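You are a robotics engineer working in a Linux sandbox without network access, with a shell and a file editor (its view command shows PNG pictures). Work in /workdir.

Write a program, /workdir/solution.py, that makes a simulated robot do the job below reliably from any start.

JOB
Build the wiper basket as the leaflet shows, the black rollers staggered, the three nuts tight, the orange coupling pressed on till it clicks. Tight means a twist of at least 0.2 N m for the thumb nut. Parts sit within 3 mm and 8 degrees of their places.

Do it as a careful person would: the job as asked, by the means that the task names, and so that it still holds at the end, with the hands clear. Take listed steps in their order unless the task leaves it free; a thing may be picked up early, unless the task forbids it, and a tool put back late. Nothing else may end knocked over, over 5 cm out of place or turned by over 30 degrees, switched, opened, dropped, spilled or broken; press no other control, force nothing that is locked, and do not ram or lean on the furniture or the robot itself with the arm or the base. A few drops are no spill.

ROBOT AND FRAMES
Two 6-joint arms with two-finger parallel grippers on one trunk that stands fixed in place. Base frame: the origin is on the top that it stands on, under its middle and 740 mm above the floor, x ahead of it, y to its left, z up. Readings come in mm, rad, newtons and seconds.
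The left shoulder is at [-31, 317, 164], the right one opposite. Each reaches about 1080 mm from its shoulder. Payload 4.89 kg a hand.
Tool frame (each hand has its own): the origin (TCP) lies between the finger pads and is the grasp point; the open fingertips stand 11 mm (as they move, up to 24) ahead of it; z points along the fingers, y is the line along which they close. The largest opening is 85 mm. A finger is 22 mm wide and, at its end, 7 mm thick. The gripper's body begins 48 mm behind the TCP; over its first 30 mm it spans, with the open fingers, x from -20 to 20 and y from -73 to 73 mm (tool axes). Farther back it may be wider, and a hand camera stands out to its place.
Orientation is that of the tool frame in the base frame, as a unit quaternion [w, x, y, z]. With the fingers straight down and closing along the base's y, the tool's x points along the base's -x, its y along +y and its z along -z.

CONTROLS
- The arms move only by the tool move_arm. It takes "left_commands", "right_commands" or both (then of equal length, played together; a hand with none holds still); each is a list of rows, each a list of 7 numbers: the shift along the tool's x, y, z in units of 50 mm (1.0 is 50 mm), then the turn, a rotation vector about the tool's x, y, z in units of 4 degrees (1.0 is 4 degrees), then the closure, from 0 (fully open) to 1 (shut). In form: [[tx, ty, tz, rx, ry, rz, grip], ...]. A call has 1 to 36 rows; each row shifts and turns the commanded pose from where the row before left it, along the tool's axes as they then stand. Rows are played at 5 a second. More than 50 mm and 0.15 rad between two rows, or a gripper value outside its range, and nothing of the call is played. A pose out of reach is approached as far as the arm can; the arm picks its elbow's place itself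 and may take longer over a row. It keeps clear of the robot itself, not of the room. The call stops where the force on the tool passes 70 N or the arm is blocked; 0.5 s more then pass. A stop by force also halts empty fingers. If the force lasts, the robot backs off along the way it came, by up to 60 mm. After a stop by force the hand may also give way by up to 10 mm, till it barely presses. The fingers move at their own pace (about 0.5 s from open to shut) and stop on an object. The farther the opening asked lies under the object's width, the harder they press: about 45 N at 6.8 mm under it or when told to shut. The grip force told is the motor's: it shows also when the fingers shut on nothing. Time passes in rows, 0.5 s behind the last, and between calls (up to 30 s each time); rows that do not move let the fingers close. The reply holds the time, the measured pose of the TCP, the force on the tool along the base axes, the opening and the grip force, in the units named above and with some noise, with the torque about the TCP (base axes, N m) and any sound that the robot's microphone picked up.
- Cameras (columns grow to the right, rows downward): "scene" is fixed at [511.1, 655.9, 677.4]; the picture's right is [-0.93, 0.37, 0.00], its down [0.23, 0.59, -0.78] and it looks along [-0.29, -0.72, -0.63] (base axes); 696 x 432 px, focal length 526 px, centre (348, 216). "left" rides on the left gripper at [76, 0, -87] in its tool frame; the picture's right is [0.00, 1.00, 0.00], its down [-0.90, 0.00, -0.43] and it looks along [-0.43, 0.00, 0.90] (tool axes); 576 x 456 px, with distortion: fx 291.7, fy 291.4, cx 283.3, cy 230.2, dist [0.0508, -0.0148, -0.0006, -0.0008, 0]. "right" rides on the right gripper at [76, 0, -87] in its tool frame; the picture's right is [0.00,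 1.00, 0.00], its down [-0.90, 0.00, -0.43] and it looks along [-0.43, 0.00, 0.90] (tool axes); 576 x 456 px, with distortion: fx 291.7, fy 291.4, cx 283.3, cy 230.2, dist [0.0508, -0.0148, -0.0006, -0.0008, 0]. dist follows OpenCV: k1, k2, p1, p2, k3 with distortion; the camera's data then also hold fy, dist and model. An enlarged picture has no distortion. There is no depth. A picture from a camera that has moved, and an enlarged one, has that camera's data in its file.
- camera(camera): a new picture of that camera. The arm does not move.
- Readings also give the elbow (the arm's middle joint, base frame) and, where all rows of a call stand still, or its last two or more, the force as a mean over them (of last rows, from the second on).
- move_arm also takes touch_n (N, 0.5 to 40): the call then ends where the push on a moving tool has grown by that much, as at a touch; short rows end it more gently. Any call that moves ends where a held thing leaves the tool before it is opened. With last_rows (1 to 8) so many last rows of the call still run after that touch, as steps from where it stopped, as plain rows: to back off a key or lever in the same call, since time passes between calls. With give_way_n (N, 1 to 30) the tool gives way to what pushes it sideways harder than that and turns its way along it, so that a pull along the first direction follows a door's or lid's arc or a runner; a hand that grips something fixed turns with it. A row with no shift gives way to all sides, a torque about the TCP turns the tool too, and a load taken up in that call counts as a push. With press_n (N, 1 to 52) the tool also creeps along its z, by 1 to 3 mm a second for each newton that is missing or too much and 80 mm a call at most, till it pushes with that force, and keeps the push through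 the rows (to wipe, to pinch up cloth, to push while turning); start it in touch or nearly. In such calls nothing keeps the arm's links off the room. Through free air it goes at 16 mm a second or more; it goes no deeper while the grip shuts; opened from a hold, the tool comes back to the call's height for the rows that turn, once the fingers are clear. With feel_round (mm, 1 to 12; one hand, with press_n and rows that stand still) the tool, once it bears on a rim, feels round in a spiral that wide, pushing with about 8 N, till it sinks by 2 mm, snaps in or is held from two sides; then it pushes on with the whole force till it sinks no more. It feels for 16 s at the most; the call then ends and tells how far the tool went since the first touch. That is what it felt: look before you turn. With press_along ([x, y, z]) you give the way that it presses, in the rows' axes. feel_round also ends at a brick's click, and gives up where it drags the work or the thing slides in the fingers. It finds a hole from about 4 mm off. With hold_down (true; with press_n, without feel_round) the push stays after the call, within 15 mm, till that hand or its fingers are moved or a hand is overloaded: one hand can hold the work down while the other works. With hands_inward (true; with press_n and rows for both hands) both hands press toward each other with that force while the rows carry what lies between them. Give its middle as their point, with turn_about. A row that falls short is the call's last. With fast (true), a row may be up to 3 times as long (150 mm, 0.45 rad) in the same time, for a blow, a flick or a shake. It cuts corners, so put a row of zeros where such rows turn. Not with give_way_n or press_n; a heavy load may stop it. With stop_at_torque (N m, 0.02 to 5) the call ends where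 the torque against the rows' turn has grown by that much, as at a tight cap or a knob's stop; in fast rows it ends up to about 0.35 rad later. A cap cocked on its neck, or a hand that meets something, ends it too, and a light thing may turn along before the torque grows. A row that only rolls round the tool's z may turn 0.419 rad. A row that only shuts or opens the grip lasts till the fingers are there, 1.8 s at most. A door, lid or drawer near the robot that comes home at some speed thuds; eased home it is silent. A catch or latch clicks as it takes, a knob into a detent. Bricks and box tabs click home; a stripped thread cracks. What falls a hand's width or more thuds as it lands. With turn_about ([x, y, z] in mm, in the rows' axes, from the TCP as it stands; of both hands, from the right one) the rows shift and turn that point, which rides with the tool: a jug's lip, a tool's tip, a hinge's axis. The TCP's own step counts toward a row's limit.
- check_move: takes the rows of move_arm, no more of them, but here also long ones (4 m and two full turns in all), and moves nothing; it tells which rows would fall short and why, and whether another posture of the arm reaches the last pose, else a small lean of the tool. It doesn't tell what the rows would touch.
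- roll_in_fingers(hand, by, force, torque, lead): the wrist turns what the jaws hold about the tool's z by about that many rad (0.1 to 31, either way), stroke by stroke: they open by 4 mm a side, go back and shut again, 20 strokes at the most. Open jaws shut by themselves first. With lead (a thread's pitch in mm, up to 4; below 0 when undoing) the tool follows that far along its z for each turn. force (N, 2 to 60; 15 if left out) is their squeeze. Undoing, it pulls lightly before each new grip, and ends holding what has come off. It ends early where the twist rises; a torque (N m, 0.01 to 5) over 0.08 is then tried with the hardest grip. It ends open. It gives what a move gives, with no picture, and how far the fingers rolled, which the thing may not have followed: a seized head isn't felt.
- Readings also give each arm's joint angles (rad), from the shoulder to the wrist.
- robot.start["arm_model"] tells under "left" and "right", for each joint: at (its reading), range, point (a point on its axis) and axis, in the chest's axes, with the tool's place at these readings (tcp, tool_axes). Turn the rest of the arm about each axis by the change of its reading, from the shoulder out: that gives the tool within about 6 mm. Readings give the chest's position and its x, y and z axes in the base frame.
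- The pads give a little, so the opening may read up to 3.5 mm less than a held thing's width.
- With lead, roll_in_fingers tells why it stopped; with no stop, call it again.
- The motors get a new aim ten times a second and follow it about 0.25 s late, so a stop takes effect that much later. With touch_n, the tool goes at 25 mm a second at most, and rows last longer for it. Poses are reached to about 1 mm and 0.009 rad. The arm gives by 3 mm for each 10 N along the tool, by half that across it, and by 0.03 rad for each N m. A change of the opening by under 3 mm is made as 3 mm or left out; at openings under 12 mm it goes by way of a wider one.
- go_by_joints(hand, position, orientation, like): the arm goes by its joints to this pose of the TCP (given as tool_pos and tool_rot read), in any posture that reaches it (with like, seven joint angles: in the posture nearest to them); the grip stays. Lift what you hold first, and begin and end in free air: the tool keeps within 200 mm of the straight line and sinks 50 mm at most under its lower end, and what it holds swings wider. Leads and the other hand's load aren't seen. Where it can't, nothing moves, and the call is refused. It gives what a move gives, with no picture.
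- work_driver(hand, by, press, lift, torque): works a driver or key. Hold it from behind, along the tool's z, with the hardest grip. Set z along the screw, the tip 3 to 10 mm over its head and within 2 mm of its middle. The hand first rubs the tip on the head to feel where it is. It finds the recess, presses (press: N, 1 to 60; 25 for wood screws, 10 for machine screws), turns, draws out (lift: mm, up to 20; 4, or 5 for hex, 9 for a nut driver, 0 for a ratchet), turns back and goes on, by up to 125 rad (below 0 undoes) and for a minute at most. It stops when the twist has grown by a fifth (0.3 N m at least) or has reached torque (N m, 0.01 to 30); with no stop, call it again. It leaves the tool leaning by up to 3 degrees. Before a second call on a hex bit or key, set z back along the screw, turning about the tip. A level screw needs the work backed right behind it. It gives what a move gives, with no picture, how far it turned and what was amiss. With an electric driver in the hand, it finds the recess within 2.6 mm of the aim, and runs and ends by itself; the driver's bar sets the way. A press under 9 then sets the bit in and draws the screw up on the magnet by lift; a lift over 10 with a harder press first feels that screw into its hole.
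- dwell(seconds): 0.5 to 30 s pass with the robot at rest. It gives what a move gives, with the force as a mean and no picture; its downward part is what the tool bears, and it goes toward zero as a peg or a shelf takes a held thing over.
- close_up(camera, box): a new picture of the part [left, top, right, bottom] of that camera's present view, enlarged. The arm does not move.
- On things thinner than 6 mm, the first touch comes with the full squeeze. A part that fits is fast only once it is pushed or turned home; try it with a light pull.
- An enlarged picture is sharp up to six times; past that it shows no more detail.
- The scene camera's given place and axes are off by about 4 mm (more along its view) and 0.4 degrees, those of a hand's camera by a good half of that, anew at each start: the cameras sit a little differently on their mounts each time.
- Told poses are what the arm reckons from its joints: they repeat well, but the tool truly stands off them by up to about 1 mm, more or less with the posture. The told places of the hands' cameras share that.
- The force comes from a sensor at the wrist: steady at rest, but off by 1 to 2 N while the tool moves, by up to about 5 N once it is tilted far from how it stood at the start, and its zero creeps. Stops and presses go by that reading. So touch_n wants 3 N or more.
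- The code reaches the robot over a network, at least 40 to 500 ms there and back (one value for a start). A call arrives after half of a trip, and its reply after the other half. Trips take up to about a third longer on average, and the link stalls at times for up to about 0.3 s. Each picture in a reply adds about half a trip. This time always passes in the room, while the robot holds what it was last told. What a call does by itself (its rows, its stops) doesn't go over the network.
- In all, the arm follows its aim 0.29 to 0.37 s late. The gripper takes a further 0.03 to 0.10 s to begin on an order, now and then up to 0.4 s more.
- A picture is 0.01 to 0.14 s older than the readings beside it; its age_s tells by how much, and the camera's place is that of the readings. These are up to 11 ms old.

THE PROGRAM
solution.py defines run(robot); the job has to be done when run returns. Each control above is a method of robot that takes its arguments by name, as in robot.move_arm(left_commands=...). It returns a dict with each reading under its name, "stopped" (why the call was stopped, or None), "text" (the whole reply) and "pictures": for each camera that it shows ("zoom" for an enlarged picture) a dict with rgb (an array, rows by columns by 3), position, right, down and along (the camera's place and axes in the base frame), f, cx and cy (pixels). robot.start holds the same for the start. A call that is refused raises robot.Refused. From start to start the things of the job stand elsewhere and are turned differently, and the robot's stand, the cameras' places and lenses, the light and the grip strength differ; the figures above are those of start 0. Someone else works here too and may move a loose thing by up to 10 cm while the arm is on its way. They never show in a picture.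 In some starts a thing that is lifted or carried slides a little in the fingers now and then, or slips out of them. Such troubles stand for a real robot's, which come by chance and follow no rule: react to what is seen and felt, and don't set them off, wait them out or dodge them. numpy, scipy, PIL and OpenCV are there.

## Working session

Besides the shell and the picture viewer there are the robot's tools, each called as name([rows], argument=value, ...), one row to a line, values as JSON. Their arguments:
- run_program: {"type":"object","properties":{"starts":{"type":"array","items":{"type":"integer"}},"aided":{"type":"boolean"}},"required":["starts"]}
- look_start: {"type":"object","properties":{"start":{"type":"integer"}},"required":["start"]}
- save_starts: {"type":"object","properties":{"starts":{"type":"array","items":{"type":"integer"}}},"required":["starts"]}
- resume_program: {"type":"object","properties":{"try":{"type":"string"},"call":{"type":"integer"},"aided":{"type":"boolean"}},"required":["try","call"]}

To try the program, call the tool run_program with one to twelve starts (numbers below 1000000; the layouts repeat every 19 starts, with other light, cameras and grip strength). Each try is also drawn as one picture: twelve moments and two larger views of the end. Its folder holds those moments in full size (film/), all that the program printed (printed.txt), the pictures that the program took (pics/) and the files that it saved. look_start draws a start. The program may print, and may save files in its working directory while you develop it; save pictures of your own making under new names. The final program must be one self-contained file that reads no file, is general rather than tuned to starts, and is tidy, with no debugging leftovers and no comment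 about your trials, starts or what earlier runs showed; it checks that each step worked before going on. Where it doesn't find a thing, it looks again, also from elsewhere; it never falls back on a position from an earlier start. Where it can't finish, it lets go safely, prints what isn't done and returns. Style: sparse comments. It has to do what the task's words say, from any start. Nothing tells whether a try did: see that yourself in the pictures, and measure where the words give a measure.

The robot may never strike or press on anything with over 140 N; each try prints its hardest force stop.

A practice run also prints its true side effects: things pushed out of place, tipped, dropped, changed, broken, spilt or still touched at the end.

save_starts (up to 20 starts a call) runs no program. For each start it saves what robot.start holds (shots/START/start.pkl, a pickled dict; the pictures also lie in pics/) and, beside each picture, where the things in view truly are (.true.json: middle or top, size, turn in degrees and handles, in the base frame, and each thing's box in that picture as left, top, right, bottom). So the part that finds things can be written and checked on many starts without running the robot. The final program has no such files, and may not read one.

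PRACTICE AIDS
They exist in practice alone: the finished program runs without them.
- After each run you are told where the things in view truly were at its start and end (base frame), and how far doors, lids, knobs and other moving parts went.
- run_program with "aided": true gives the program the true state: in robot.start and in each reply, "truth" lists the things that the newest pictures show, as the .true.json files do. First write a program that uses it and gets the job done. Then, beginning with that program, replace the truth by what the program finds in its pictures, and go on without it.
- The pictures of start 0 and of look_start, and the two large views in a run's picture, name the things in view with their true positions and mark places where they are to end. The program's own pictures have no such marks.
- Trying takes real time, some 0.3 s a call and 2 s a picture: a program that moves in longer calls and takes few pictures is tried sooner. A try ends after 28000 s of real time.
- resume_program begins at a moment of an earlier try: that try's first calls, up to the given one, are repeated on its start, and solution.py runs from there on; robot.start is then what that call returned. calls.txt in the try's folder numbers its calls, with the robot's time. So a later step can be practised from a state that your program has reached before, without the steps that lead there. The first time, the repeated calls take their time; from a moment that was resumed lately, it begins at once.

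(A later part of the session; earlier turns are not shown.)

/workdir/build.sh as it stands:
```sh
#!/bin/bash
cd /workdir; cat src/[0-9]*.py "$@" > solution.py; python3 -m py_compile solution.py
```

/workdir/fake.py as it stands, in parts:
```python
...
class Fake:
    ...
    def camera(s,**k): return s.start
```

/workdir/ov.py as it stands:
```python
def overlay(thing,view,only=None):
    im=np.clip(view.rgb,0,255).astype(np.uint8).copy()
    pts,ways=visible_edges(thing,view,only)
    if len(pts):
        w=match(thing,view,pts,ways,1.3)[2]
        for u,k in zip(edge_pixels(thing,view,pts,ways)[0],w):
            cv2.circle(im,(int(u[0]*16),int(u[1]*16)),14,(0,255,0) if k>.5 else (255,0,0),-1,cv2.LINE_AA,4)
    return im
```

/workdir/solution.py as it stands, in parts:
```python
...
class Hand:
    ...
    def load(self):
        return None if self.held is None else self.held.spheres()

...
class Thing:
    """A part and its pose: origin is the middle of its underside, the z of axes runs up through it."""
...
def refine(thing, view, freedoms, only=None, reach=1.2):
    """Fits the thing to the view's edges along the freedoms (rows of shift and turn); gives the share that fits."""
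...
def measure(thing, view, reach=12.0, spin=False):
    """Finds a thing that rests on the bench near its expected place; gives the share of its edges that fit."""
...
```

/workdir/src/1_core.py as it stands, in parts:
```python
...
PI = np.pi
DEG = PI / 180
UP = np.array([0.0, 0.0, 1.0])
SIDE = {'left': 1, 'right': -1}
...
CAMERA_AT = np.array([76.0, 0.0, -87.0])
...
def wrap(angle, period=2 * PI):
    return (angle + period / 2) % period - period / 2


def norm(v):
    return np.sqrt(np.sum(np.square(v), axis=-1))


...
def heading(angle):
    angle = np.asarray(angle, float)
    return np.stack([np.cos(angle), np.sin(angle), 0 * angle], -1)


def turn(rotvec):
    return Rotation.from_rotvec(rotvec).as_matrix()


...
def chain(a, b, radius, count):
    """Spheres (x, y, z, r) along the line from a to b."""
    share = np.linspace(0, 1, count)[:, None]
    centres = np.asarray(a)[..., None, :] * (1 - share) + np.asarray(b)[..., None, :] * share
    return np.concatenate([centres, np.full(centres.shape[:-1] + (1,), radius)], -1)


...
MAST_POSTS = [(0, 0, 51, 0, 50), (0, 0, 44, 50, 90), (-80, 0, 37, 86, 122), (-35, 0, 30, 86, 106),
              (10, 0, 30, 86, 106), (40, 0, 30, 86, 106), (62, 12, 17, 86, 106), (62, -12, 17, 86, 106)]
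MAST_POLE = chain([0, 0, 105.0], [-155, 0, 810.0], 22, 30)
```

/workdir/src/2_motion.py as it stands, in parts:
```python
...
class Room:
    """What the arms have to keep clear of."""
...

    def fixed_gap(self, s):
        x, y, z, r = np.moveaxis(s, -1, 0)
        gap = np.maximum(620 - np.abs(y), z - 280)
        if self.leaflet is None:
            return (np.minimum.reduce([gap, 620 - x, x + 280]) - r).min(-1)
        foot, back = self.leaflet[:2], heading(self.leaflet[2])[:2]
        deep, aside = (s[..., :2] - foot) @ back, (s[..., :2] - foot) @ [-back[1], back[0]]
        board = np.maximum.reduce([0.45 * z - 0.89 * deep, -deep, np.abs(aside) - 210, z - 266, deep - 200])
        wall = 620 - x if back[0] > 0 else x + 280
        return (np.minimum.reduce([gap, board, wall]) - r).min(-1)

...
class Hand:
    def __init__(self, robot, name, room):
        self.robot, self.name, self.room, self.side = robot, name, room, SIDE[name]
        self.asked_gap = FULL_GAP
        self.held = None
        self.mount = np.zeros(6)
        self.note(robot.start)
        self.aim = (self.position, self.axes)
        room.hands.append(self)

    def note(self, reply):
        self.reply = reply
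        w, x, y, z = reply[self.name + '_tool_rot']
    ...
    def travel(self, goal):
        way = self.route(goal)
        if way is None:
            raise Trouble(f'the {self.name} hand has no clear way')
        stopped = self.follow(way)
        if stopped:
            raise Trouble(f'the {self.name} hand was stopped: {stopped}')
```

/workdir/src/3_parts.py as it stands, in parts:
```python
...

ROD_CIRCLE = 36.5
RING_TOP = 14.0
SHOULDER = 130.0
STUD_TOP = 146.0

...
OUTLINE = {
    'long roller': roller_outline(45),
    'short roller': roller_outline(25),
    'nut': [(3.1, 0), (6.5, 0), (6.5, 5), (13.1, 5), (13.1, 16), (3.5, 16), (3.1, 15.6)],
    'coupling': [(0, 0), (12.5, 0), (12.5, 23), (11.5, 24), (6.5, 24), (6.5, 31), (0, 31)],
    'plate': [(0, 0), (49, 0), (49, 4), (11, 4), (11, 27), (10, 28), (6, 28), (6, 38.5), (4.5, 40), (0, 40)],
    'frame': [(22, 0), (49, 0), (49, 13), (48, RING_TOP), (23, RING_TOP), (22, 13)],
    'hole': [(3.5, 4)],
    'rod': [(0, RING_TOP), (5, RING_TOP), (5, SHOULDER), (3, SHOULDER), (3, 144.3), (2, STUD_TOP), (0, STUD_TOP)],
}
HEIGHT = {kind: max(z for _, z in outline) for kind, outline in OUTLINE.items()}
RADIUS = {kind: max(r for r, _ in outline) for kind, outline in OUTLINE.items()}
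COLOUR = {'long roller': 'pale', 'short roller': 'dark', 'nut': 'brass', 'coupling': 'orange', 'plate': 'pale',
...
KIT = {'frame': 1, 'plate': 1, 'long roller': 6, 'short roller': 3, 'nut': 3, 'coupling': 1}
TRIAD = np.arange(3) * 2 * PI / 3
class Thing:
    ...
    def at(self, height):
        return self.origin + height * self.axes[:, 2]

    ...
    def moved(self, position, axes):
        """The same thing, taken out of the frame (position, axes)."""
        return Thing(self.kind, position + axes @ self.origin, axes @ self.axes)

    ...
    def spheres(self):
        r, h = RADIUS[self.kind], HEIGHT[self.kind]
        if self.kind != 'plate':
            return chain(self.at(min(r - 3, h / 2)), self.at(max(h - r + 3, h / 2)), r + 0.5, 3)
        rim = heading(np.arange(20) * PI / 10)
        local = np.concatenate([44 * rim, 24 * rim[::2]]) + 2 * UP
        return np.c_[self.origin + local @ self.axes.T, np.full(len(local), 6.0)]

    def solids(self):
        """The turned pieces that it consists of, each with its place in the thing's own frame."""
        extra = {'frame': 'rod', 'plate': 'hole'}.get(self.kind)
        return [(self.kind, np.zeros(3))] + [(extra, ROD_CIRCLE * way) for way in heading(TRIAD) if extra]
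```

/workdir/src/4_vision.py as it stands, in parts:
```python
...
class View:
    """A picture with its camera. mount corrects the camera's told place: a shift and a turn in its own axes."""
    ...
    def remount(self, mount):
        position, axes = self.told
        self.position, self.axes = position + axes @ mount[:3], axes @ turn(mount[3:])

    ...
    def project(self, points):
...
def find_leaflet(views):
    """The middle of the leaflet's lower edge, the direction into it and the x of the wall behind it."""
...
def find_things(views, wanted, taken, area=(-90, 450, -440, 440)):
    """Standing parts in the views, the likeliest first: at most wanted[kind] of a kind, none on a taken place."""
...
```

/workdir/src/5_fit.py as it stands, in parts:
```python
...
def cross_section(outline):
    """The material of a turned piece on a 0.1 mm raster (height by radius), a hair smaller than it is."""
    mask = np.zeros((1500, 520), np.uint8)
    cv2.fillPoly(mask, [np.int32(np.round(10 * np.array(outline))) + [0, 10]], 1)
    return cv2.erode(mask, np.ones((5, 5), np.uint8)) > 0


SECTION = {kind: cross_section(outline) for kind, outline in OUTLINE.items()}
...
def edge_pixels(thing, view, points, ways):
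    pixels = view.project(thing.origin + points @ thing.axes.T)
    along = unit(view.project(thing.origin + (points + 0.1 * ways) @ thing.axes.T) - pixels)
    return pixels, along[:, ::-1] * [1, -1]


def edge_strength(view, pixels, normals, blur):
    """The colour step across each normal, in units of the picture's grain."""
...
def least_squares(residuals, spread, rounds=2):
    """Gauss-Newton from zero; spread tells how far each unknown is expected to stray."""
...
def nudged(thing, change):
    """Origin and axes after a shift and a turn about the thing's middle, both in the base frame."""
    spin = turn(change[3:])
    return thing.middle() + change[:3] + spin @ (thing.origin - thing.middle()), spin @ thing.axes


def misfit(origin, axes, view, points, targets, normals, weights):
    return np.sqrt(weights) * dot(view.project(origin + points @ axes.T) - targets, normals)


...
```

View /workdir/view/a.png

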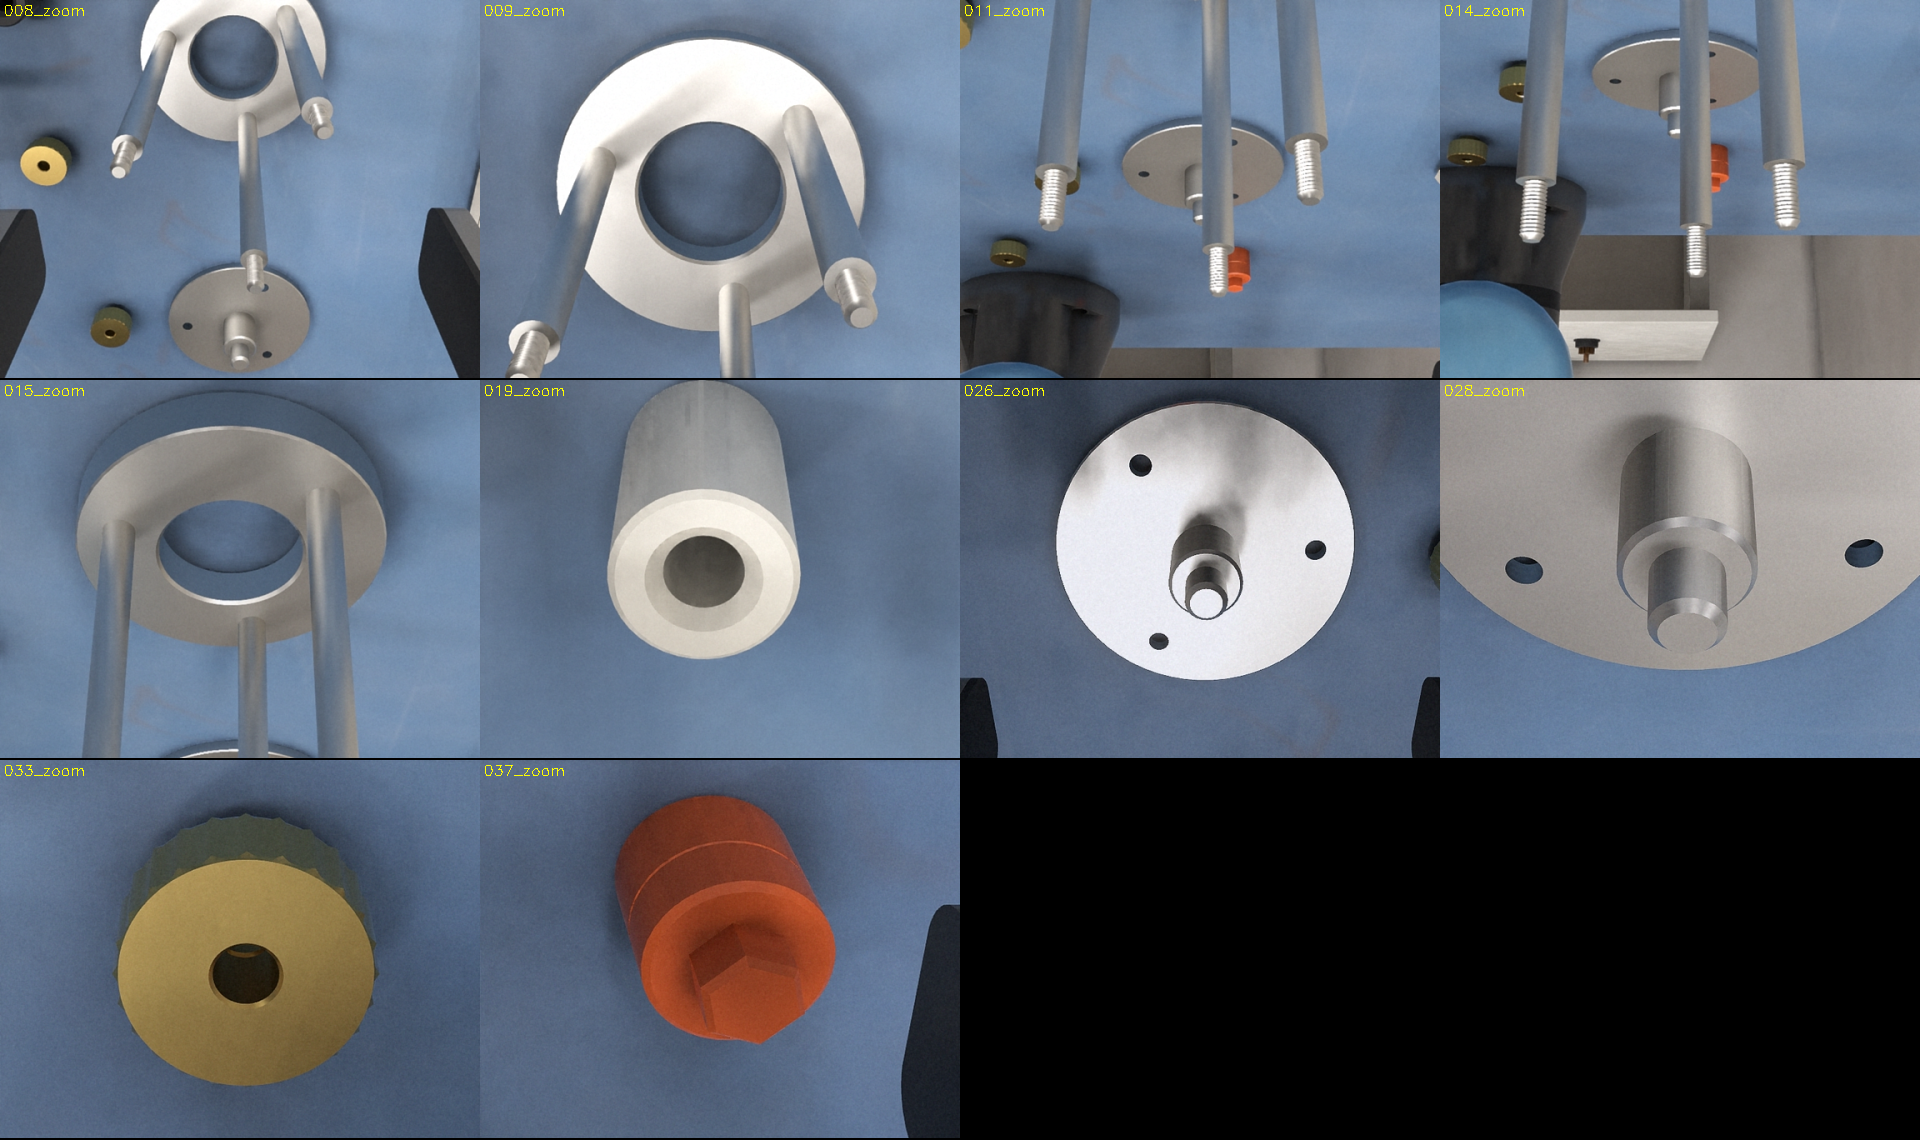

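View /workdir/view/b.png

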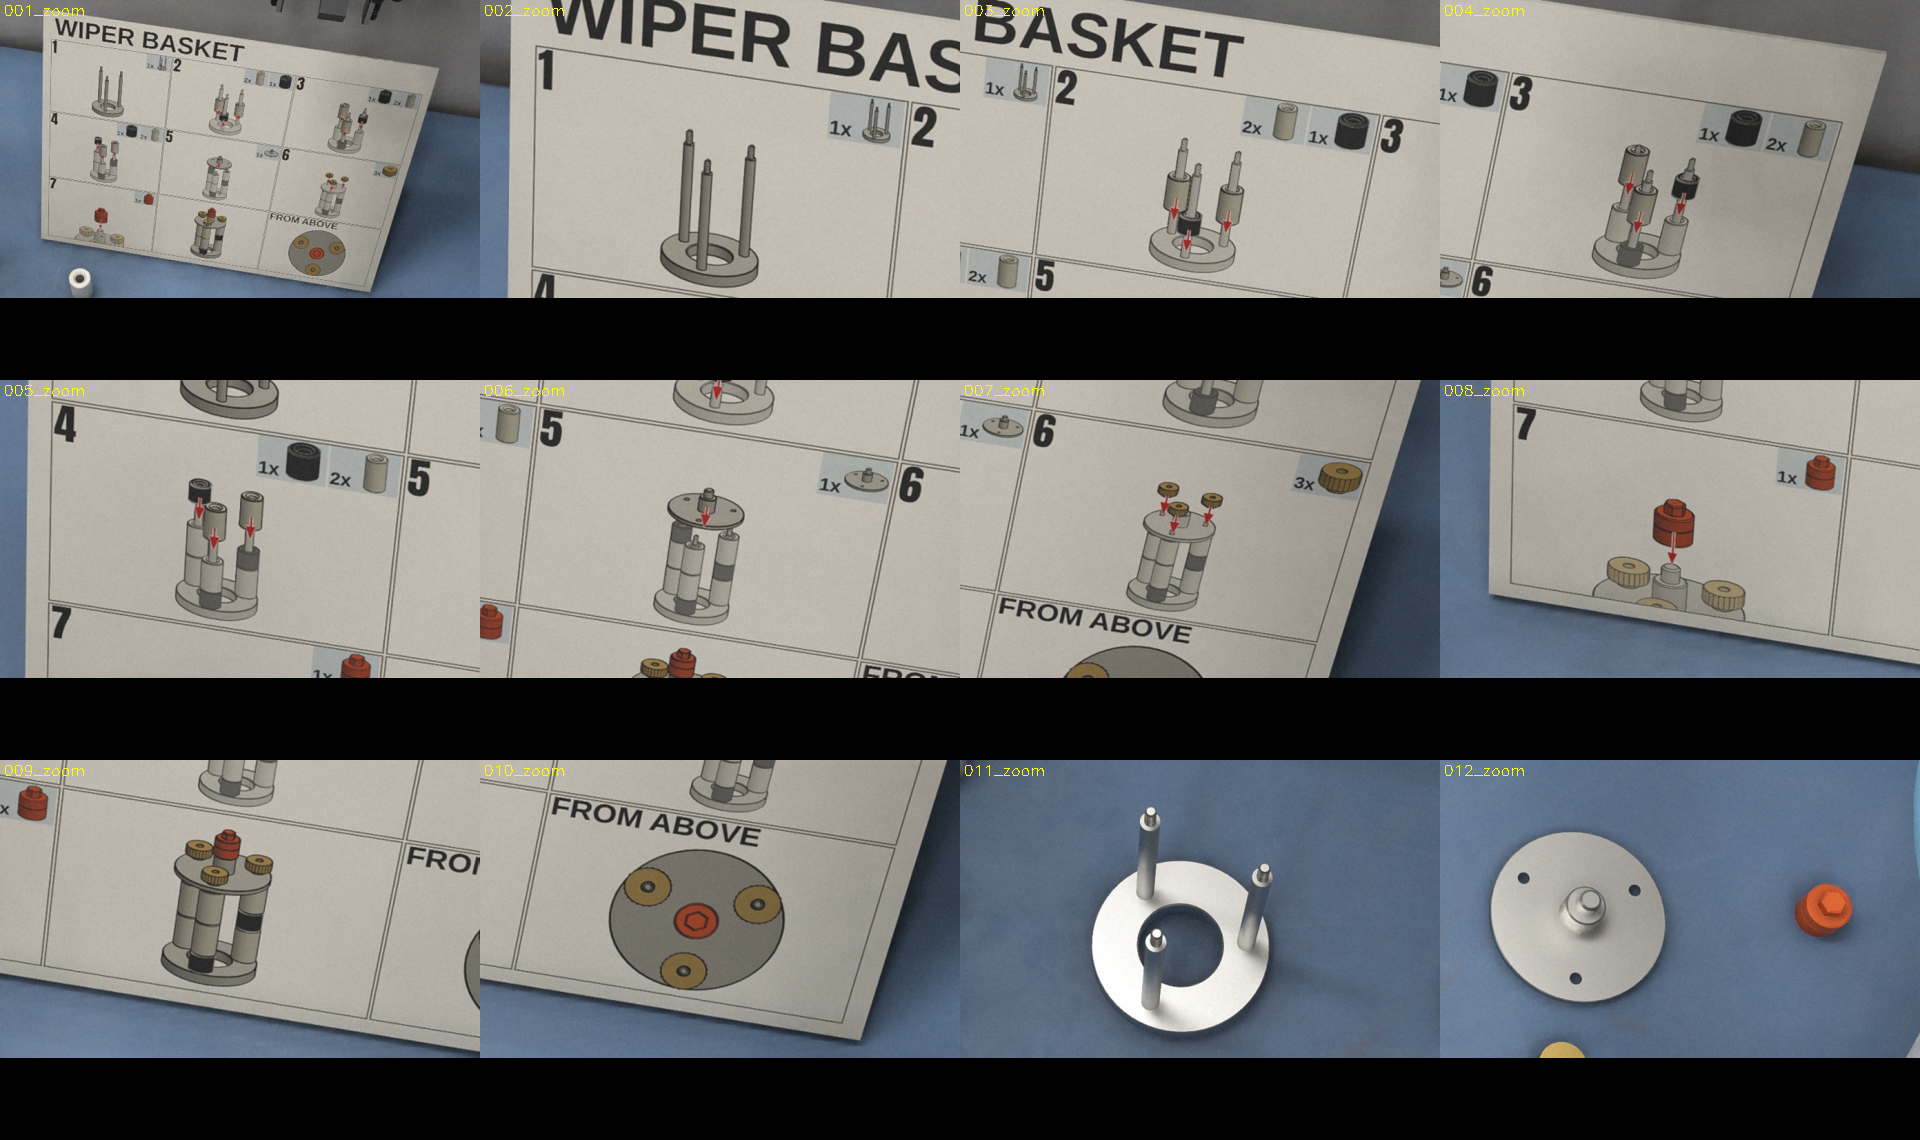

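```bash
cd /workdir && python3 - <<'EOF'
import re
s=open('src/2_motion.py').read()
s=s.replace("wall = 620 - x if back[0] > 0 else x + 280","wall = (self.leaflet[3] - x) * np.sign(back[0])")
s=s.replace("""        self.aim = (self.position, self.axes)
        room.hands.append(self)
""","""        self.aim = (self.position, self.axes)
        self.lens = robot.start['pictures'][name]
        self.eye_axes = self.axes.T @ View(self.lens).axes
        room.hands.append(self)
""")
s+='''
    def sight(self, position, axes):
        """The view, without a picture, that the camera would have from this place of the tool."""
        ways = dict(zip(('right', 'down', 'along'), (axes @ self.eye_axes).T))
        return View({**self.lens, **ways, 'position': position + axes @ CAMERA_AT})

    def look(self, points=None):
        """A new picture from the hand's camera, enlarged to the points if there are any."""
        if points is None:
            picture = self.robot.camera(camera=self.name)['pictures'][self.name]
        else:
            size = np.array(self.lens['rgb'].shape[1::-1])
            pixels = np.clip(self.sight(self.position, self.axes).project(points), 0, size)
            half = size / 2 * np.clip(((np.ptp(pixels, axis=0) + 16) / size).max(), 1 / 5, 1)
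            middle = np.clip((pixels.min(0) + pixels.max(0)) / 2, half, size - half)
            box = [int(edge) for edge in np.round(np.r_[middle - half, middle + half])]
            picture = self.robot.close_up(camera=self.name, box=box)['pictures']['zoom']
        view = View(picture, self.mount, self.room.blockers())
        view.fingers = (self.position, self.axes, self.gap)
        view.load = self.held and self.held.moved(self.position, self.axes)
        return view
'''
s=s.replace('''    def fixed_gap(self, s):''','''    def blockers(self):
        return np.concatenate([hand.spheres() for hand in self.hands] + [MAST_SPHERES])

    def fixed_gap(self, s):''')
open('src/2_motion.py','w').write(s)
s=open('src/1_core.py').read()
s+='''MAST_SPHERES = np.concatenate([MAST_POLE] + [
    chain([x, y, low + 0.5 * min(r, (high - low) / 2)], [x, y, high - 0.8 * min(r, (high - low) / 2)], r, 2)
    for x, y, r, low, high in MAST_POSTS])
'''
open('src/1_core.py','w').write(s)
s=open('src/3_parts.py').read()
s=s.replace('''    def solids(self):''','''    def bounds(self, margin=0.0):
        """Points round its lower and its upper rim."""
        rim = (RADIUS[self.kind] + margin) * heading(np.arange(12) * PI / 6) @ self.axes.T
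        return np.concatenate([self.origin + rim, self.at(HEIGHT[self.kind]) + rim])

    def solids(self):''')
s=s.replace("RADIUS = {kind","HEIGHT['frame'] = STUD_TOP\nRADIUS = {kind")
open('src/3_parts.py','w').write(s)
EOF
cat > exp.py <<'EOF'

import pickle, os
def run(robot):
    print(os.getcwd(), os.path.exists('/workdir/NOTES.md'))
    room=Room(); L=Hand(robot,'left',room); R=Hand(robot,'right',room)
    def park(h): h.travel([300,440*h.side,330,PI,0])
    for h in sorted((L,R),key=lambda h:-abs(h.pose[1])): park(h)
    V=[View(robot.camera(camera='scene')['pictures']['scene'],blockers=room.blockers())]
    for h in (L,R):
        s=h.side
        for pose in ([175,110*s,340,-s*PI/2,5*DEG],[150,-20*s,340,s*PI/2,-25*DEG]):
            h.travel(pose); V.append(h.look())
        park(h)
    room.leaflet=find_leaflet(V); room.things=find_things(V,KIT,[])
    frame=[t for t in room.things if t.kind=='frame'][0]
    print(len(room.things),frame.origin.round(1))
    out=[]
    for h in (L,R):
        s=h.side; x,y=frame.origin[:2]
        poses=[[x,y,185,s*PI/2+a*DEG,0] for a in (-135,-45,45,135)]+[[x+40,y,230,s*PI/2,0],[x,y-40*s,200,s*PI/2,-20*DEG],[x,y+40*s,180,s*PI/2,20*DEG]]
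        for pose in poses:
            try: h.travel(pose)
            except Trouble as e: print(e,np.round(pose,1)); continue
            v=h.look(frame.bounds(6)); v.rgb=v.rgb.astype(np.uint8); out.append((h.name,h.pose,v.__dict__))
        park(h)
    pickle.dump((frame.origin,out),open('cal.pkl','wb'))
EOF
./build.sh exp.py
```

```text
(no output)
```

run_program(starts=[2,11,3])

```text
start 2: the program ran to its end; ended at 106 s after 39 calls; force stops 0; side effects: none; picture: runs/008_start2/film.png
truly, at the start (base frame, mm): wiper frame middle [208.0, 20.0, 73.0], turned -108.0 degrees; long roller middle [314.0, 300.0, 23.0], turned -93.0 degrees; long roller middle [295.0, 171.0, 23.0], turned -68.0 degrees; long roller middle [216.0, 171.0, 23.0], turned -79.0 degrees; short roller middle [39.0, 268.0, 13.0], turned -110.0 degrees; long roller middle [15.0, 161.0, 23.0], turned -102.0 degrees; long roller middle [152.0, 179.0, 23.0], turned -104.0 degrees; short roller middle [96.0, 53.0, 13.0], turned -85.0 degrees; top plate middle [212.0, -176.0, 20.0], turned -86.0 degrees; thumb nut middle [100.0, -44.0, 8.0], turned -106.0 degrees; thumb nut middle [125.0, -174.0, 8.0], turned -80.0 degrees; thumb nut middle [66.0, -288.0, 8.0], turned -125.0 degrees; drive coupling middle [237.0, -309.0, 16.0], turned -114.0 degrees; leaflet middle [452.0, 27.0, 133.0], turned -90.0 degrees
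truly, at the end (base frame, mm): wiper frame middle [208.0, 20.0, 73.0], turned -108.0 degrees; short roller middle [108.0, 277.0, 13.0], turned -71.0 degrees; long roller middle [314.0, 300.0, 23.0], turned -93.0 degrees; long roller middle [295.0, 171.0, 23.0], turned -68.0 degrees; long roller middle [216.0, 171.0, 23.0], turned -79.0 degrees; short roller middle [39.0, 268.0, 13.0], turned -110.0 degrees; long roller middle [204.0, 328.0, 23.0], turned -72.0 degrees; long roller middle [15.0, 161.0, 23.0], turned -102.0 degrees; long roller middle [152.0, 179.0, 23.0], turned -104.0 degrees; short roller middle [96.0, 53.0, 13.0], turned -85.0 degrees; top plate middle [212.0, -176.0, 20.0], turned -86.0 degrees; thumb nut middle [100.0, -44.0, 8.0], turned -106.0 degrees; thumb nut middle [125.0, -174.0, 8.0], turned -80.0 degrees; thumb nut middle [66.0, -288.0, 8.0], turned -125.0 degrees; drive coupling middle [237.0, -309.0, 16.0], turned -114.0 degrees
/workdir/runs/008_start2 True
15 [207.4  20.3   0. ]
the left hand has no clear way [207.4  20.3 185.   -0.8   0. ]
the right hand has no clear way [207.4  20.3 185.    0.8   0. ]

start 11: the program ran to its end; ended at 134 s after 45 calls; force stops 0; side effects: none; picture: runs/008_start11/film.png
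truly, at the start (base frame, mm): wiper frame middle [112.0, 10.0, 73.0], turned 91.0 degrees; short roller middle [163.0, -340.0, 13.0], turned 58.0 degrees; long roller middle [-30.0, -287.0, 23.0], turned 74.0 degrees; long roller middle [86.0, -113.0, 23.0], turned 114.0 degrees; long roller middle [1.0, -171.0, 23.0], turned 109.0 degrees; short roller middle [256.0, -214.0, 13.0], turned 88.0 degrees; long roller middle [94.0, -228.0, 23.0], turned 87.0 degrees; long roller middle [292.0, -128.0, 23.0], turned 78.0 degrees; long roller middle [91.0, -166.0, 23.0], turned 54.0 degrees; short roller middle [207.0, -41.0, 13.0], turned 118.0 degrees; top plate middle [59.0, 141.0, 20.0], turned 75.0 degrees; thumb nut middle [155.0, 124.0, 8.0], turned 72.0 degrees; thumb nut middle [248.0, 190.0, 8.0], turned 94.0 degrees; thumb nut middle [203.0, 303.0, 8.0], turned 106.0 degrees; drive coupling middle [50.0, 288.0, 16.0], turned 100.0 degrees
truly, at the end (base frame, mm): wiper frame middle [112.0, 10.0, 73.0], turned 91.0 degrees; short roller middle [163.0, -340.0, 13.0], turned 58.0 degrees; long roller middle [-30.0, -287.0, 23.0], turned 74.0 degrees; long roller middle [86.0, -113.0, 23.0], turned 114.0 degrees; long roller middle [1.0, -171.0, 23.0], turned 109.0 degrees; short roller middle [256.0, -214.0, 13.0], turned 88.0 degrees; long roller middle [94.0, -228.0, 23.0], turned 87.0 degrees; long roller middle [292.0, -128.0, 23.0], turned 78.0 degrees; long roller middle [91.0, -166.0, 23.0], turned 54.0 degrees; short roller middle [207.0, -41.0, 13.0], turned 118.0 degrees; top plate middle [59.0, 141.0, 20.0], turned 75.0 degrees; thumb nut middle [155.0, 124.0, 8.0], turned 72.0 degrees; thumb nut middle [248.0, 190.0, 8.0], turned 94.0 degrees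; thumb nut middle [203.0, 303.0, 8.0], turned 106.0 degrees; drive coupling middle [50.0, 288.0, 16.0], turned 100.0 degrees
/workdir/runs/008_start11 True
15 [112.6  11.4   0. ]

start 3: the program ran to its end; ended at 109 s after 36 calls; force stops 0; side effects: none; picture: runs/008_start3/film.png
truly, at the start (base frame, mm): wiper frame middle [132.0, 94.0, 73.0], turned 119.0 degrees; short roller middle [155.0, -198.0, 13.0], turned 113.0 degrees; long roller middle [60.0, -159.0, 23.0], turned 119.0 degrees; long roller middle [106.0, -54.0, 23.0], turned 109.0 degrees; short roller middle [221.0, -167.0, 13.0], turned 73.0 degrees; long roller middle [106.0, -234.0, 23.0], turned 100.0 degrees; long roller middle [132.0, -114.0, 23.0], turned 87.0 degrees; long roller middle [273.0, 59.0, 23.0], turned 61.0 degrees; top plate middle [82.0, 257.0, 20.0], turned 76.0 degrees; thumb nut middle [274.0, 150.0, 8.0], turned 99.0 degrees; thumb nut middle [249.0, 240.0, 8.0], turned 59.0 degrees; thumb nut middle [303.0, 286.0, 8.0], turned 124.0 degrees; drive coupling middle [-26.0, 313.0, 16.0], turned 90.0 degrees
truly, at the end (base frame, mm): wiper frame middle [132.0, 94.0, 73.0], turned 119.0 degrees; short roller middle [155.0, -198.0, 13.0], turned 113.0 degrees; long roller middle [-19.0, -221.0, 23.0], turned 77.0 degrees; long roller middle [60.0, -159.0, 23.0], turned 119.0 degrees; long roller middle [106.0, -54.0, 23.0], turned 109.0 degrees; short roller middle [221.0, -167.0, 13.0], turned 73.0 degrees; long roller middle [106.0, -234.0, 23.0], turned 100.0 degrees; long roller middle [132.0, -114.0, 23.0], turned 87.0 degrees; long roller middle [273.0, 59.0, 23.0], turned 61.0 degrees; short roller middle [263.0, -56.0,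 13.0], turned 100.0 degrees; top plate middle [82.0, 257.0, 20.0], turned 76.0 degrees; thumb nut middle [274.0, 150.0, 8.0], turned 99.0 degrees; thumb nut middle [249.0, 240.0, 8.0], turned 59.0 degrees; thumb nut middle [303.0, 286.0, 8.0], turned 124.0 degrees; drive coupling middle [-26.0, 313.0, 16.0], turned 90.0 degrees
/workdir/runs/008_start3 True
15 [133.2  90.1   0. ]
the left hand has no clear way [133.2  90.1 185.   -0.8   0. ]
the left hand has no clear way [133.2 130.1 180.    1.6   0.3]
the right hand has no clear way [133.2  90.1 185.   -3.9   0. ]
the right hand has no clear way [133.2 130.1 200.   -1.6  -0.3]
```

```bash
cd /workdir && cat > tcal.py <<'EOF'
import sys,pickle,time
exec(open('solution.py').read()); exec(open('ov.py').read())
from PIL import Image
FREE=np.diag([3,3,3,.01,.01,.05])
def loadcal(run):
    o,out=pickle.load(open(run+'/cal.pkl','rb')); V=[]
    for n,pose,d in out:
        v=View.__new__(View); v.__dict__=d; v.rgb=v.rgb.astype(np.float32); v.pose=pose; v.name=n; V.append(v)
    return o,V
if __name__=='__main__':
  ims=[]
  for run in sys.argv[1:]:
    o,V=loadcal(run)
    for v in V:
        t=Thing('frame',o); t0=time.time(); f=measure(t,v,spin=True); a=t.origin.copy(); f2=refine(t,v,FREE,reach=1.5)
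        rv=Rotation.from_matrix(t.axes).as_rotvec()/DEG
        print(v.name[0],(v.pose*[1,1,1,1/DEG,1/DEG]).round(),f'{f:.2f} {f2:.2f}',a[:2].round(1),t.origin.round(1),rv.round(2),round(time.time()-t0,1))
        ims.append(overlay(t,v))
  Image.fromarray(np.vstack([np.hstack(ims[i:i+3]) for i in (0,3)])).save('view/a.png')
EOF
python3 tcal.py runs/008_start11
```

```text
l [113.  10. 185. -45.   0.] 0.55 0.73 [111.    9.5] [110.3  10.   -3.7] [-0.08 -0.38  0.96] 0.6
l [113.  11. 185.  45.   0.] 0.54 0.73 [112.9   9.3] [112.4   8.7  -3.8] [ 0.3  -0.06  0.98] 0.5
l [113.  11. 185. 135.  -0.] 0.59 0.76 [113.2  11.4] [113.8  10.6  -3.9] [-0.09  0.2   1.01] 0.6
l [ 113.   11.  185. -135.    0.] 0.56 0.74 [110.2  11.9] [111.5  12.3  -4. ] [-0.27 -0.07  0.98] 0.6
l [153.  11. 230.  90.  -0.] 0.55 0.73 [113.6  10.6] [113.1   9.2  -4.5] [0.11 0.14 0.96] 0.6
l [114. -29. 200.  90. -20.] 0.64 0.76 [113.5  10.6] [113.3  10.8  -3.5] [0.18 0.15 1.07] 0.5
l [113.  50. 180.  90.  20.] 0.60 0.74 [113.8  11.3] [113.6   9.1  -2.9] [0.27 0.1  0.68] 0.6
r [113.  12. 185. 135.  -0.] 0.67 0.73 [111.5   6.6] [111.5   6.   -1.4] [-0.16  0.2   0.91] 0.6
r [ 113.   12.  184. -135.   -0.] 0.62 0.71 [112.7   8.5] [113.3   8.3  -1.5] [-0.3  -0.04  0.89] 0.6
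r [112.  12. 185. -45.  -0.] 0.63 0.68 [111.3  10. ] [111.7   9.9  -0.9] [-0.18 -0.35  0.84] 0.5
r [112.  11. 184.  45.   0.] 0.66 0.69 [109.7   8.4] [109.5   8.4  -1. ] [ 0.21 -0.07  1.03] 0.5
r [153.  11. 230. -90.  -0.] 0.61 0.69 [112.4   9.1] [112.4   9.1  -1.7] [-0.29 -0.2   0.94] 0.5
r [113.  51. 200. -90. -20.] 0.65 0.68 [112.8   9.4] [113.1   8.9  -1.1] [-0.27 -0.19  0.96] 0.5
r [113. -29. 180. -90.  20.] 0.62 0.65 [112.3   9. ] [112.6   9.   -0.4] [-0.62 -0.21  1.02] 0.6
```

View /workdir/view/a.png

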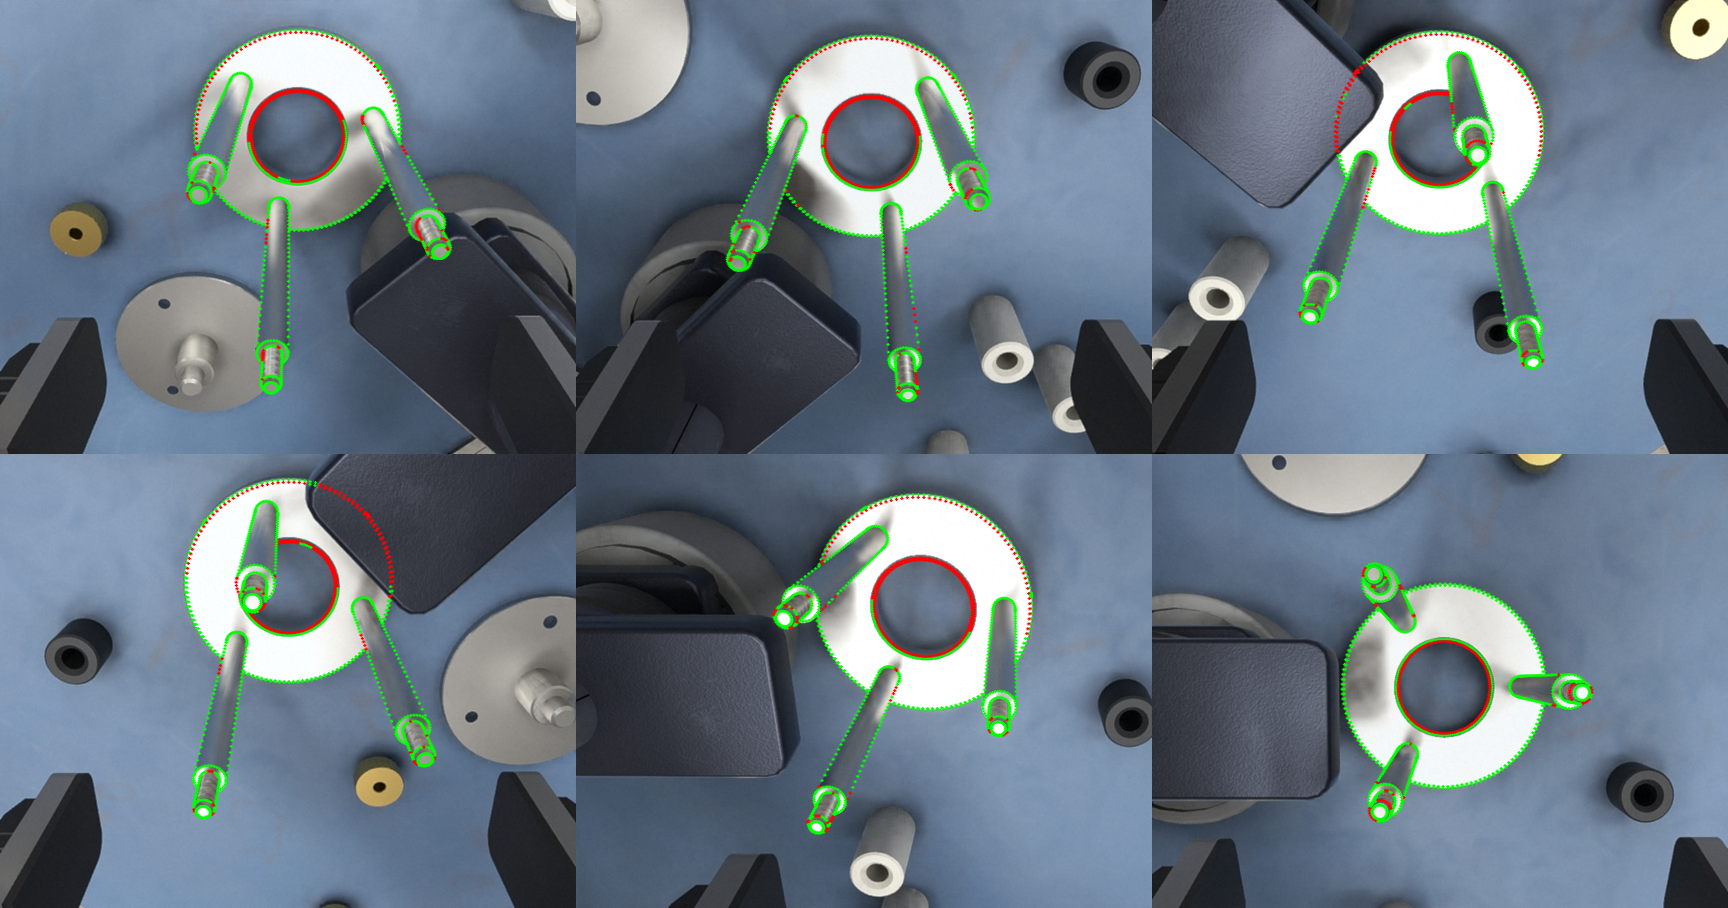

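```bash
cd /workdir && cat > tdim.py <<'EOF'
exec(open('tcal.py').read().split("if __name__")[0])
from scipy.optimize import least_squares as LS
names='R ri top ch rc rr sh sr tipz tipr st'.split()
D=np.array([49,22.3,14,1,36.5,5,130,3,144.3,2,146.])
def setdims(D):
    global ROD_CIRCLE
    R,ri,top,ch,rc,rr,sh,sr,tipz,tipr,st=D
    OUTLINE['frame']=[(ri,0),(R,0),(R,top-ch),(R-ch,top),(ri+ch,top),(ri,top-ch)]
    OUTLINE['rod']=[(0,top),(rr,top),(rr,sh),(sr,sh),(sr,tipz),(tipr,st),(0,st)]
    ROD_CIRCLE=rc
def remap(points,D0,D1):
    def ol(D):
        setdims(D); return np.array(OUTLINE['frame']),np.array(OUTLINE['rod']),D[4]
    f1,r1,c1=ol(D1); f0,r0,c0=ol(D0)
    W=heading(TRIAD); k=np.argmax(points@W.T,1); w=W[k]
    loc=points-c0*w; rod=(norm(loc[:,:2])<6)
    loc=np.where(rod[:,None],loc,points); r=norm(loc[:,:2]); out=points.copy()
    for m,o0,o1 in((rod,r0,r1),(~rod,f0,f1)):
        d=np.abs(r[m,None]-o0[:,0])*100+np.abs(loc[m,2,None]-o0[:,1]); j=d.argmin(1); exact=d.min(1)<1e-3
        out[m]=np.c_[loc[m,:2]*(o1[j,0]/r[m])[:,None],np.where(exact,o1[j,1],loc[m,2])]
    return out+rod[:,None]*c1*w
sets=[]
for run in ('runs/008_start2','runs/008_start11','runs/008_start3'):
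    o,V=loadcal(run)
    for n in SIDE:
        vs=[v for v in V if v.name==n]
        for v in vs:
            v.t=Thing('frame',o); measure(v.t,v,spin=True)
        sets.append(vs)
for it in range(4):
    setdims(D); SECTION.update({k:cross_section(OUTLINE[k]) for k in('frame','rod')})
    for vs in sets:
        for v in vs: v.f=refine(v.t,v,FREE,reach=.8)
    allv=[v for vs in sets for v in vs]
    # free per-view pose; scale is fixed by the rod circle
    H=np.zeros((11,11)); g=np.zeros(11)
    for v in allv:
        P=v.t.pairs; r0=misfit(v.t.origin,v.t.axes,v,*P)
        Jp=np.array([misfit(*nudged(v.t,e*1e-4),v,*P)-r0 for e in np.eye(6)]).T/1e-4
        Jd=np.array([misfit(v.t.origin,v.t.axes,v,remap(P[0],D,D+e*1e-3),*P[1:])-r0 for e in np.eye(11)]).T/1e-3
        Q=np.linalg.qr(Jp)[0]; Jd-=Q@(Q.T@Jd); H+=Jd.T@Jd; g+=Jd.T@r0
    pr=np.ones(11)*10; pr[[0,2]]=1e9
    D=D-np.linalg.solve(H+np.diag(pr),g); print(np.mean([v.f for v in allv]).round(3),dict(zip(names,D.round(2).tolist())))
setdims(D)
for vs in sets:
    for v in vs: refine(v.t,v,FREE,reach=.8)
    o=np.mean([v.t.origin for v in vs],0); a=vs[0].t.axes
    def res(x,s=1):
        r=[]
        for v in vs:
            v.remount(x[:6]); k=round(wrap(np.arctan2(*v.t.axes[1::-1,0])-np.arctan2(*a[1::-1,0]))/(2*PI/3))
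            r.append(misfit(np.r_[o[:2]+x[6:8],0],turn(x[8]*UP)@turn(UP*(np.arctan2(*a[1::-1,0])+k*2*PI/3)),v,*v.t.pairs))
        return np.concatenate(r)*.2
    x=least_squares(res,[3,3,3,.005,.005,.005,5,5,.05],3); res(x)
    print(vs[0].name,'mount',x[:3].round(2),(x[3:6]/DEG).round(2),'tool',(vs[0].fingers[1].T@vs[0].told[1]@x[:3]).round(2),'at',(o[:2]+x[6:8]).round(2),'rms',(np.sqrt(np.mean(res(x)**2))*5).round(2))
    out=[]
    for v in vs:
        v.t.origin=np.r_[o[:2]+x[6:8],0]; refine(v.t,v,FREE); out.append((v.t.at(140)-np.r_[o[:2]+x[6:8],140]).round(1).tolist())
    print('   ',*out)
EOF
python3 tdim.py
```

```text
0.745 {'R': 49.0, 'ri': 23.37, 'top': 14.0, 'ch': 0.3, 'rc': 36.35, 'rr': 5.0, 'sh': 131.34, 'sr': 2.95, 'tipz': 145.17, 'tipr': 2.0, 'st': 146.63}
0.906 {'R': 49.0, 'ri': 23.83, 'top': 14.0, 'ch': 0.03, 'rc': 36.35, 'rr': 5.0, 'sh': 131.96, 'sr': 2.94, 'tipz': 145.65, 'tipr': 1.99, 'st': 147.07}
0.92 {'R': 49.0, 'ri': 23.89, 'top': 14.0, 'ch': -0.01, 'rc': 36.34, 'rr': 5.0, 'sh': 132.04, 'sr': 2.93, 'tipz': 145.66, 'tipr': 1.99, 'st': 147.12}
0.92 {'R': 49.0, 'ri': 23.89, 'top': 14.0, 'ch': -0.01, 'rc': 36.34, 'rr': 5.0, 'sh': 132.06, 'sr': 2.93, 'tipz': 145.63, 'tipr': 1.99, 'st': 147.13}
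left mount [ 1.07 -0.72 -5.36] [-0.07  0.33 -0.11] tool [ 2.96  1.06 -4.53] at [208.46  20.47] rms 0.92
    [-0.0, 0.1, -0.2] [0.1, -0.0, -0.0] [-0.3, -0.0, 0.0] [-0.4, -0.2, -0.5] [0.3, -0.6, 0.1] [-0.2, 0.4, -0.6]
right mount [-1.42  1.32 -1.5 ] [0.12 0.18 0.23] tool [-0.54 -1.42 -1.92] at [207.86  19.06] rms 0.71
    [-0.0, -0.0, 0.3] [-0.2, -0.1, -0.1] [-0.1, 0.1, -0.3] [-0.4, 0.1, -0.6] [-0.1, 0.5, -0.2] [0.3, -0.2, -0.5]
left mount [-2.56  0.63 -5.09] [-0.13  0.21  0.03] tool [ 1.62 -2.56 -4.87] at [111.86  10.4 ] rms 0.7
    [-0.1, 0.1, 0.1] [0.0, 0.1, 0.0] [0.0, 0.0, 0.0] [-0.1, -0.0, 0.0] [-0.2, -0.1, -0.7] [-0.1, -0.5, -0.3] [0.1, 1.0, 0.0]
right mount [ 1.12 -0.99 -2.74] [-0.19 -0.02  0.38] tool [ 2.07  1.12 -2.04] at [111.26   8.4 ] rms 0.75
    [0.1, -0.0, -0.1] [-0.1, 0.0, -0.2] [0.1, 0.1, -0.1] [0.0, 0.1, 0.0] [-0.4, 0.1, -0.6] [0.2, 0.5, -0.4] [-0.0, -0.3, -0.2]
left mount [ 0.1   1.21 -0.26] [ 0.01 -0.13 -0.23] tool [-0.98  0.1  -0.75] at [131.59  93.41] rms 0.54
    [0.2, 0.1, -0.1] [0.0, -0.0, 0.0] [-0.1, 0.1, 0.0] [-0.3, -0.1, -0.5] [-0.2, -0.2, -0.3]
right mount [-0.43  2.1  -1.44] [-0.05  0.08 -0.28] tool [-1.27 -0.43 -2.21] at [131.91  95.01] rms 0.56
    [0.1, 0.0, -0.1] [-0.1, 0.1, -0.2] [0.0, 0.1, 0.2] [-0.2, 0.2, -0.5] [-0.1, -0.4, 0.1]
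```

```bash
cd /workdir && python3 - <<'EOF'
s=open('src/3_parts.py').read()
s=s.replace("ROD_CIRCLE = 36.5\nRING_TOP = 14.0\nSHOULDER = 130.0\nSTUD_TOP = 146.0","ROD_CIRCLE = 36.37\nRING_TOP = 13.0\nSHOULDER = 131.0\nSTUD_TOP = 146.0")
s=s.replace("[(22, 0), (49, 0), (49, 13), (48, RING_TOP), (23, RING_TOP), (22, 13)]","[(24, 0), (49, 0), (49, RING_TOP), (24, RING_TOP)]")
s=s.replace("(3, SHOULDER), (3, 144.3), (2, STUD_TOP)","(2.95, SHOULDER), (2.95, 144.6), (2, STUD_TOP)")
open('src/3_parts.py','w').write(s)
EOF
./build.sh; cat > tring.py <<'EOF'
exec(open('tcal.py').read().split("if __name__")[0])
import dv
V=[View(dv.load('runs/005_start2/pics/%03d_zoom'%k)) for k in (15,9)]
for run in ('runs/008_start2','runs/008_start11'):
    V+=[v for v in loadcal(run)[1] if v.pose[4]>.2]
for i,v in enumerate(V):
    t=Thing('frame',[208,20,0] if i<4 else [112,10,0]); measure(t,v,spin=True); f=refine(t,v,FREE,reach=1.5); f=refine(t,v,FREE)
    az=np.arctan2(*(v.position-t.origin)[1::-1]); out=[]
    for r,c in ((49,az),(24,az+PI)):
        a=c+np.linspace(-.7,.7,60); zs=np.arange(-4,5,.25); sc=[]
        for z in zs:
            P=r*heading(a-np.arctan2(*t.axes[1::-1,0]))+z*UP; px,n=edge_pixels(t,v,P,heading(a-np.arctan2(*t.axes[1::-1,0])+PI/2)); sc.append(np.median(edge_strength(v,px,n,1.2)))
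        out.append((zs[np.argmax(sc)],round(max(sc),1)))
    print(round(f,2),t.origin.round(1),out)
EOF
python3 tring.py
```

```text
0.86 [205.7  15.9  -1.5] [(np.float64(-1.0), np.float64(12.8)), (np.float64(-1.0), np.float64(31.2))]
0.9 [206.   17.7  -3.8] [(np.float64(-4.0), np.float64(8.5)), (np.float64(-2.25), np.float64(18.8))]
0.83 [205.7  16.9  -2.9] [(np.float64(-1.5), np.float64(10.7)), (np.float64(-4.0), np.float64(7.5))]
0.92 [207.8  19.5  -1.2] [(np.float64(4.75), np.float64(5.9)), (np.float64(-4.0), np.float64(10.5))]
0.92 [113.5   8.6  -3.4] [(np.float64(-4.0), np.float64(9.0)), (np.float64(-4.0), np.float64(14.1))]
0.81 [112.4   9.8  -1. ] [(np.float64(-3.5), np.float64(9.2)), (np.float64(-4.0), np.float64(8.5))]
```

```bash
cd /workdir && sed -i 's/^D=np.array.*/D=np.array([48.5,23.6,14,0,36.,5,131,2.95,144.5,2,146.])/; s/pr\[\[0,2\]\]=1e9/pr[[4,2,3]]=1e9/; s/range(4):/range(3):/' tdim.py && sed -i "s/OUTLINE\['frame'\]=.*/OUTLINE['frame']=[(ri,0),(R,0),(R,top),(ri,top)]/" tdim.py && python3 tdim.py
```

```text
0.875 {'R': 48.52, 'ri': 23.69, 'top': 14.0, 'ch': 0.0, 'rc': 36.0, 'rr': 4.96, 'sh': 130.93, 'sr': 2.92, 'tipz': 144.37, 'tipr': 1.98, 'st': 145.88}
0.878 {'R': 48.52, 'ri': 23.7, 'top': 14.0, 'ch': 0.0, 'rc': 36.0, 'rr': 4.96, 'sh': 130.92, 'sr': 2.91, 'tipz': 144.3, 'tipr': 1.97, 'st': 145.85}
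0.878 {'R': 48.52, 'ri': 23.7, 'top': 14.0, 'ch': 0.0, 'rc': 36.0, 'rr': 4.95, 'sh': 130.91, 'sr': 2.91, 'tipz': 144.26, 'tipr': 1.97, 'st': 145.83}
left mount [ 1.18 -1.11 -2.93] [-0.06  0.28 -0.07] tool [ 2.26  1.17 -2.17] at [208.47  20.45] rms 0.79
    [-0.0, 0.2, -0.1] [-0.0, 0.0, 0.2] [-0.3, -0.1, 0.2] [-0.0, -0.0, 0.1] [0.3, -0.4, 0.6] [-0.2, 0.3, -0.4]
right mount [-1.64  0.93  0.96] [0.13 0.26 0.1 ] tool [-1.25 -1.65  0.46] at [207.87  19.08] rms 0.6
    [-0.1, 0.0, 0.5] [-0.3, -0.1, 0.0] [-0.1, 0.1, -0.3] [-0.0, -0.1, -0.1] [-0.1, 0.3, 0.2] [0.2, -0.0, -0.3]
left mount [-2.26  0.18 -2.65] [-0.14  0.12  0.15] tool [ 0.97 -2.27 -2.47] at [111.89  10.43] rms 0.6
    [-0.0, 0.1, 0.3] [0.1, 0.1, 0.1] [-0.1, 0.1, 0.1] [-0.2, -0.1, 0.1] [0.1, 0.0, -0.1] [-0.1, -0.3, 0.0] [0.0, 0.8, 0.1]
right mount [ 0.96 -1.38 -0.29] [-0.19  0.04  0.32] tool [1.37 0.96 0.34] at [111.31   8.42] rms 0.67
    [0.1, -0.0, -0.1] [-0.1, 0.0, -0.2] [0.1, 0.0, 0.1] [0.0, 0.1, 0.1] [-0.0, -0.0, -0.0] [0.2, 0.3, -0.1] [-0.1, -0.1, -0.1]
left mount [0.44 0.81 2.19] [ 0.   -0.25 -0.01] tool [-1.68  0.44  1.63] at [131.66  93.41] rms 0.51
    [0.1, 0.1, 0.0] [-0.0, -0.1, 0.1] [-0.1, 0.1, 0.1] [0.0, 0.0, 0.0] [-0.2, -0.1, 0.1]
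right mount [-0.66  1.62  0.99] [-0.05  0.16 -0.35] tool [-1.89 -0.65  0.19] at [131.96  94.99] rms 0.54
    [0.0, -0.0, 0.0] [-0.1, 0.0, -0.1] [0.1, 0.1, 0.2] [0.1, 0.0, 0.1] [-0.1, -0.4, 0.2]
```

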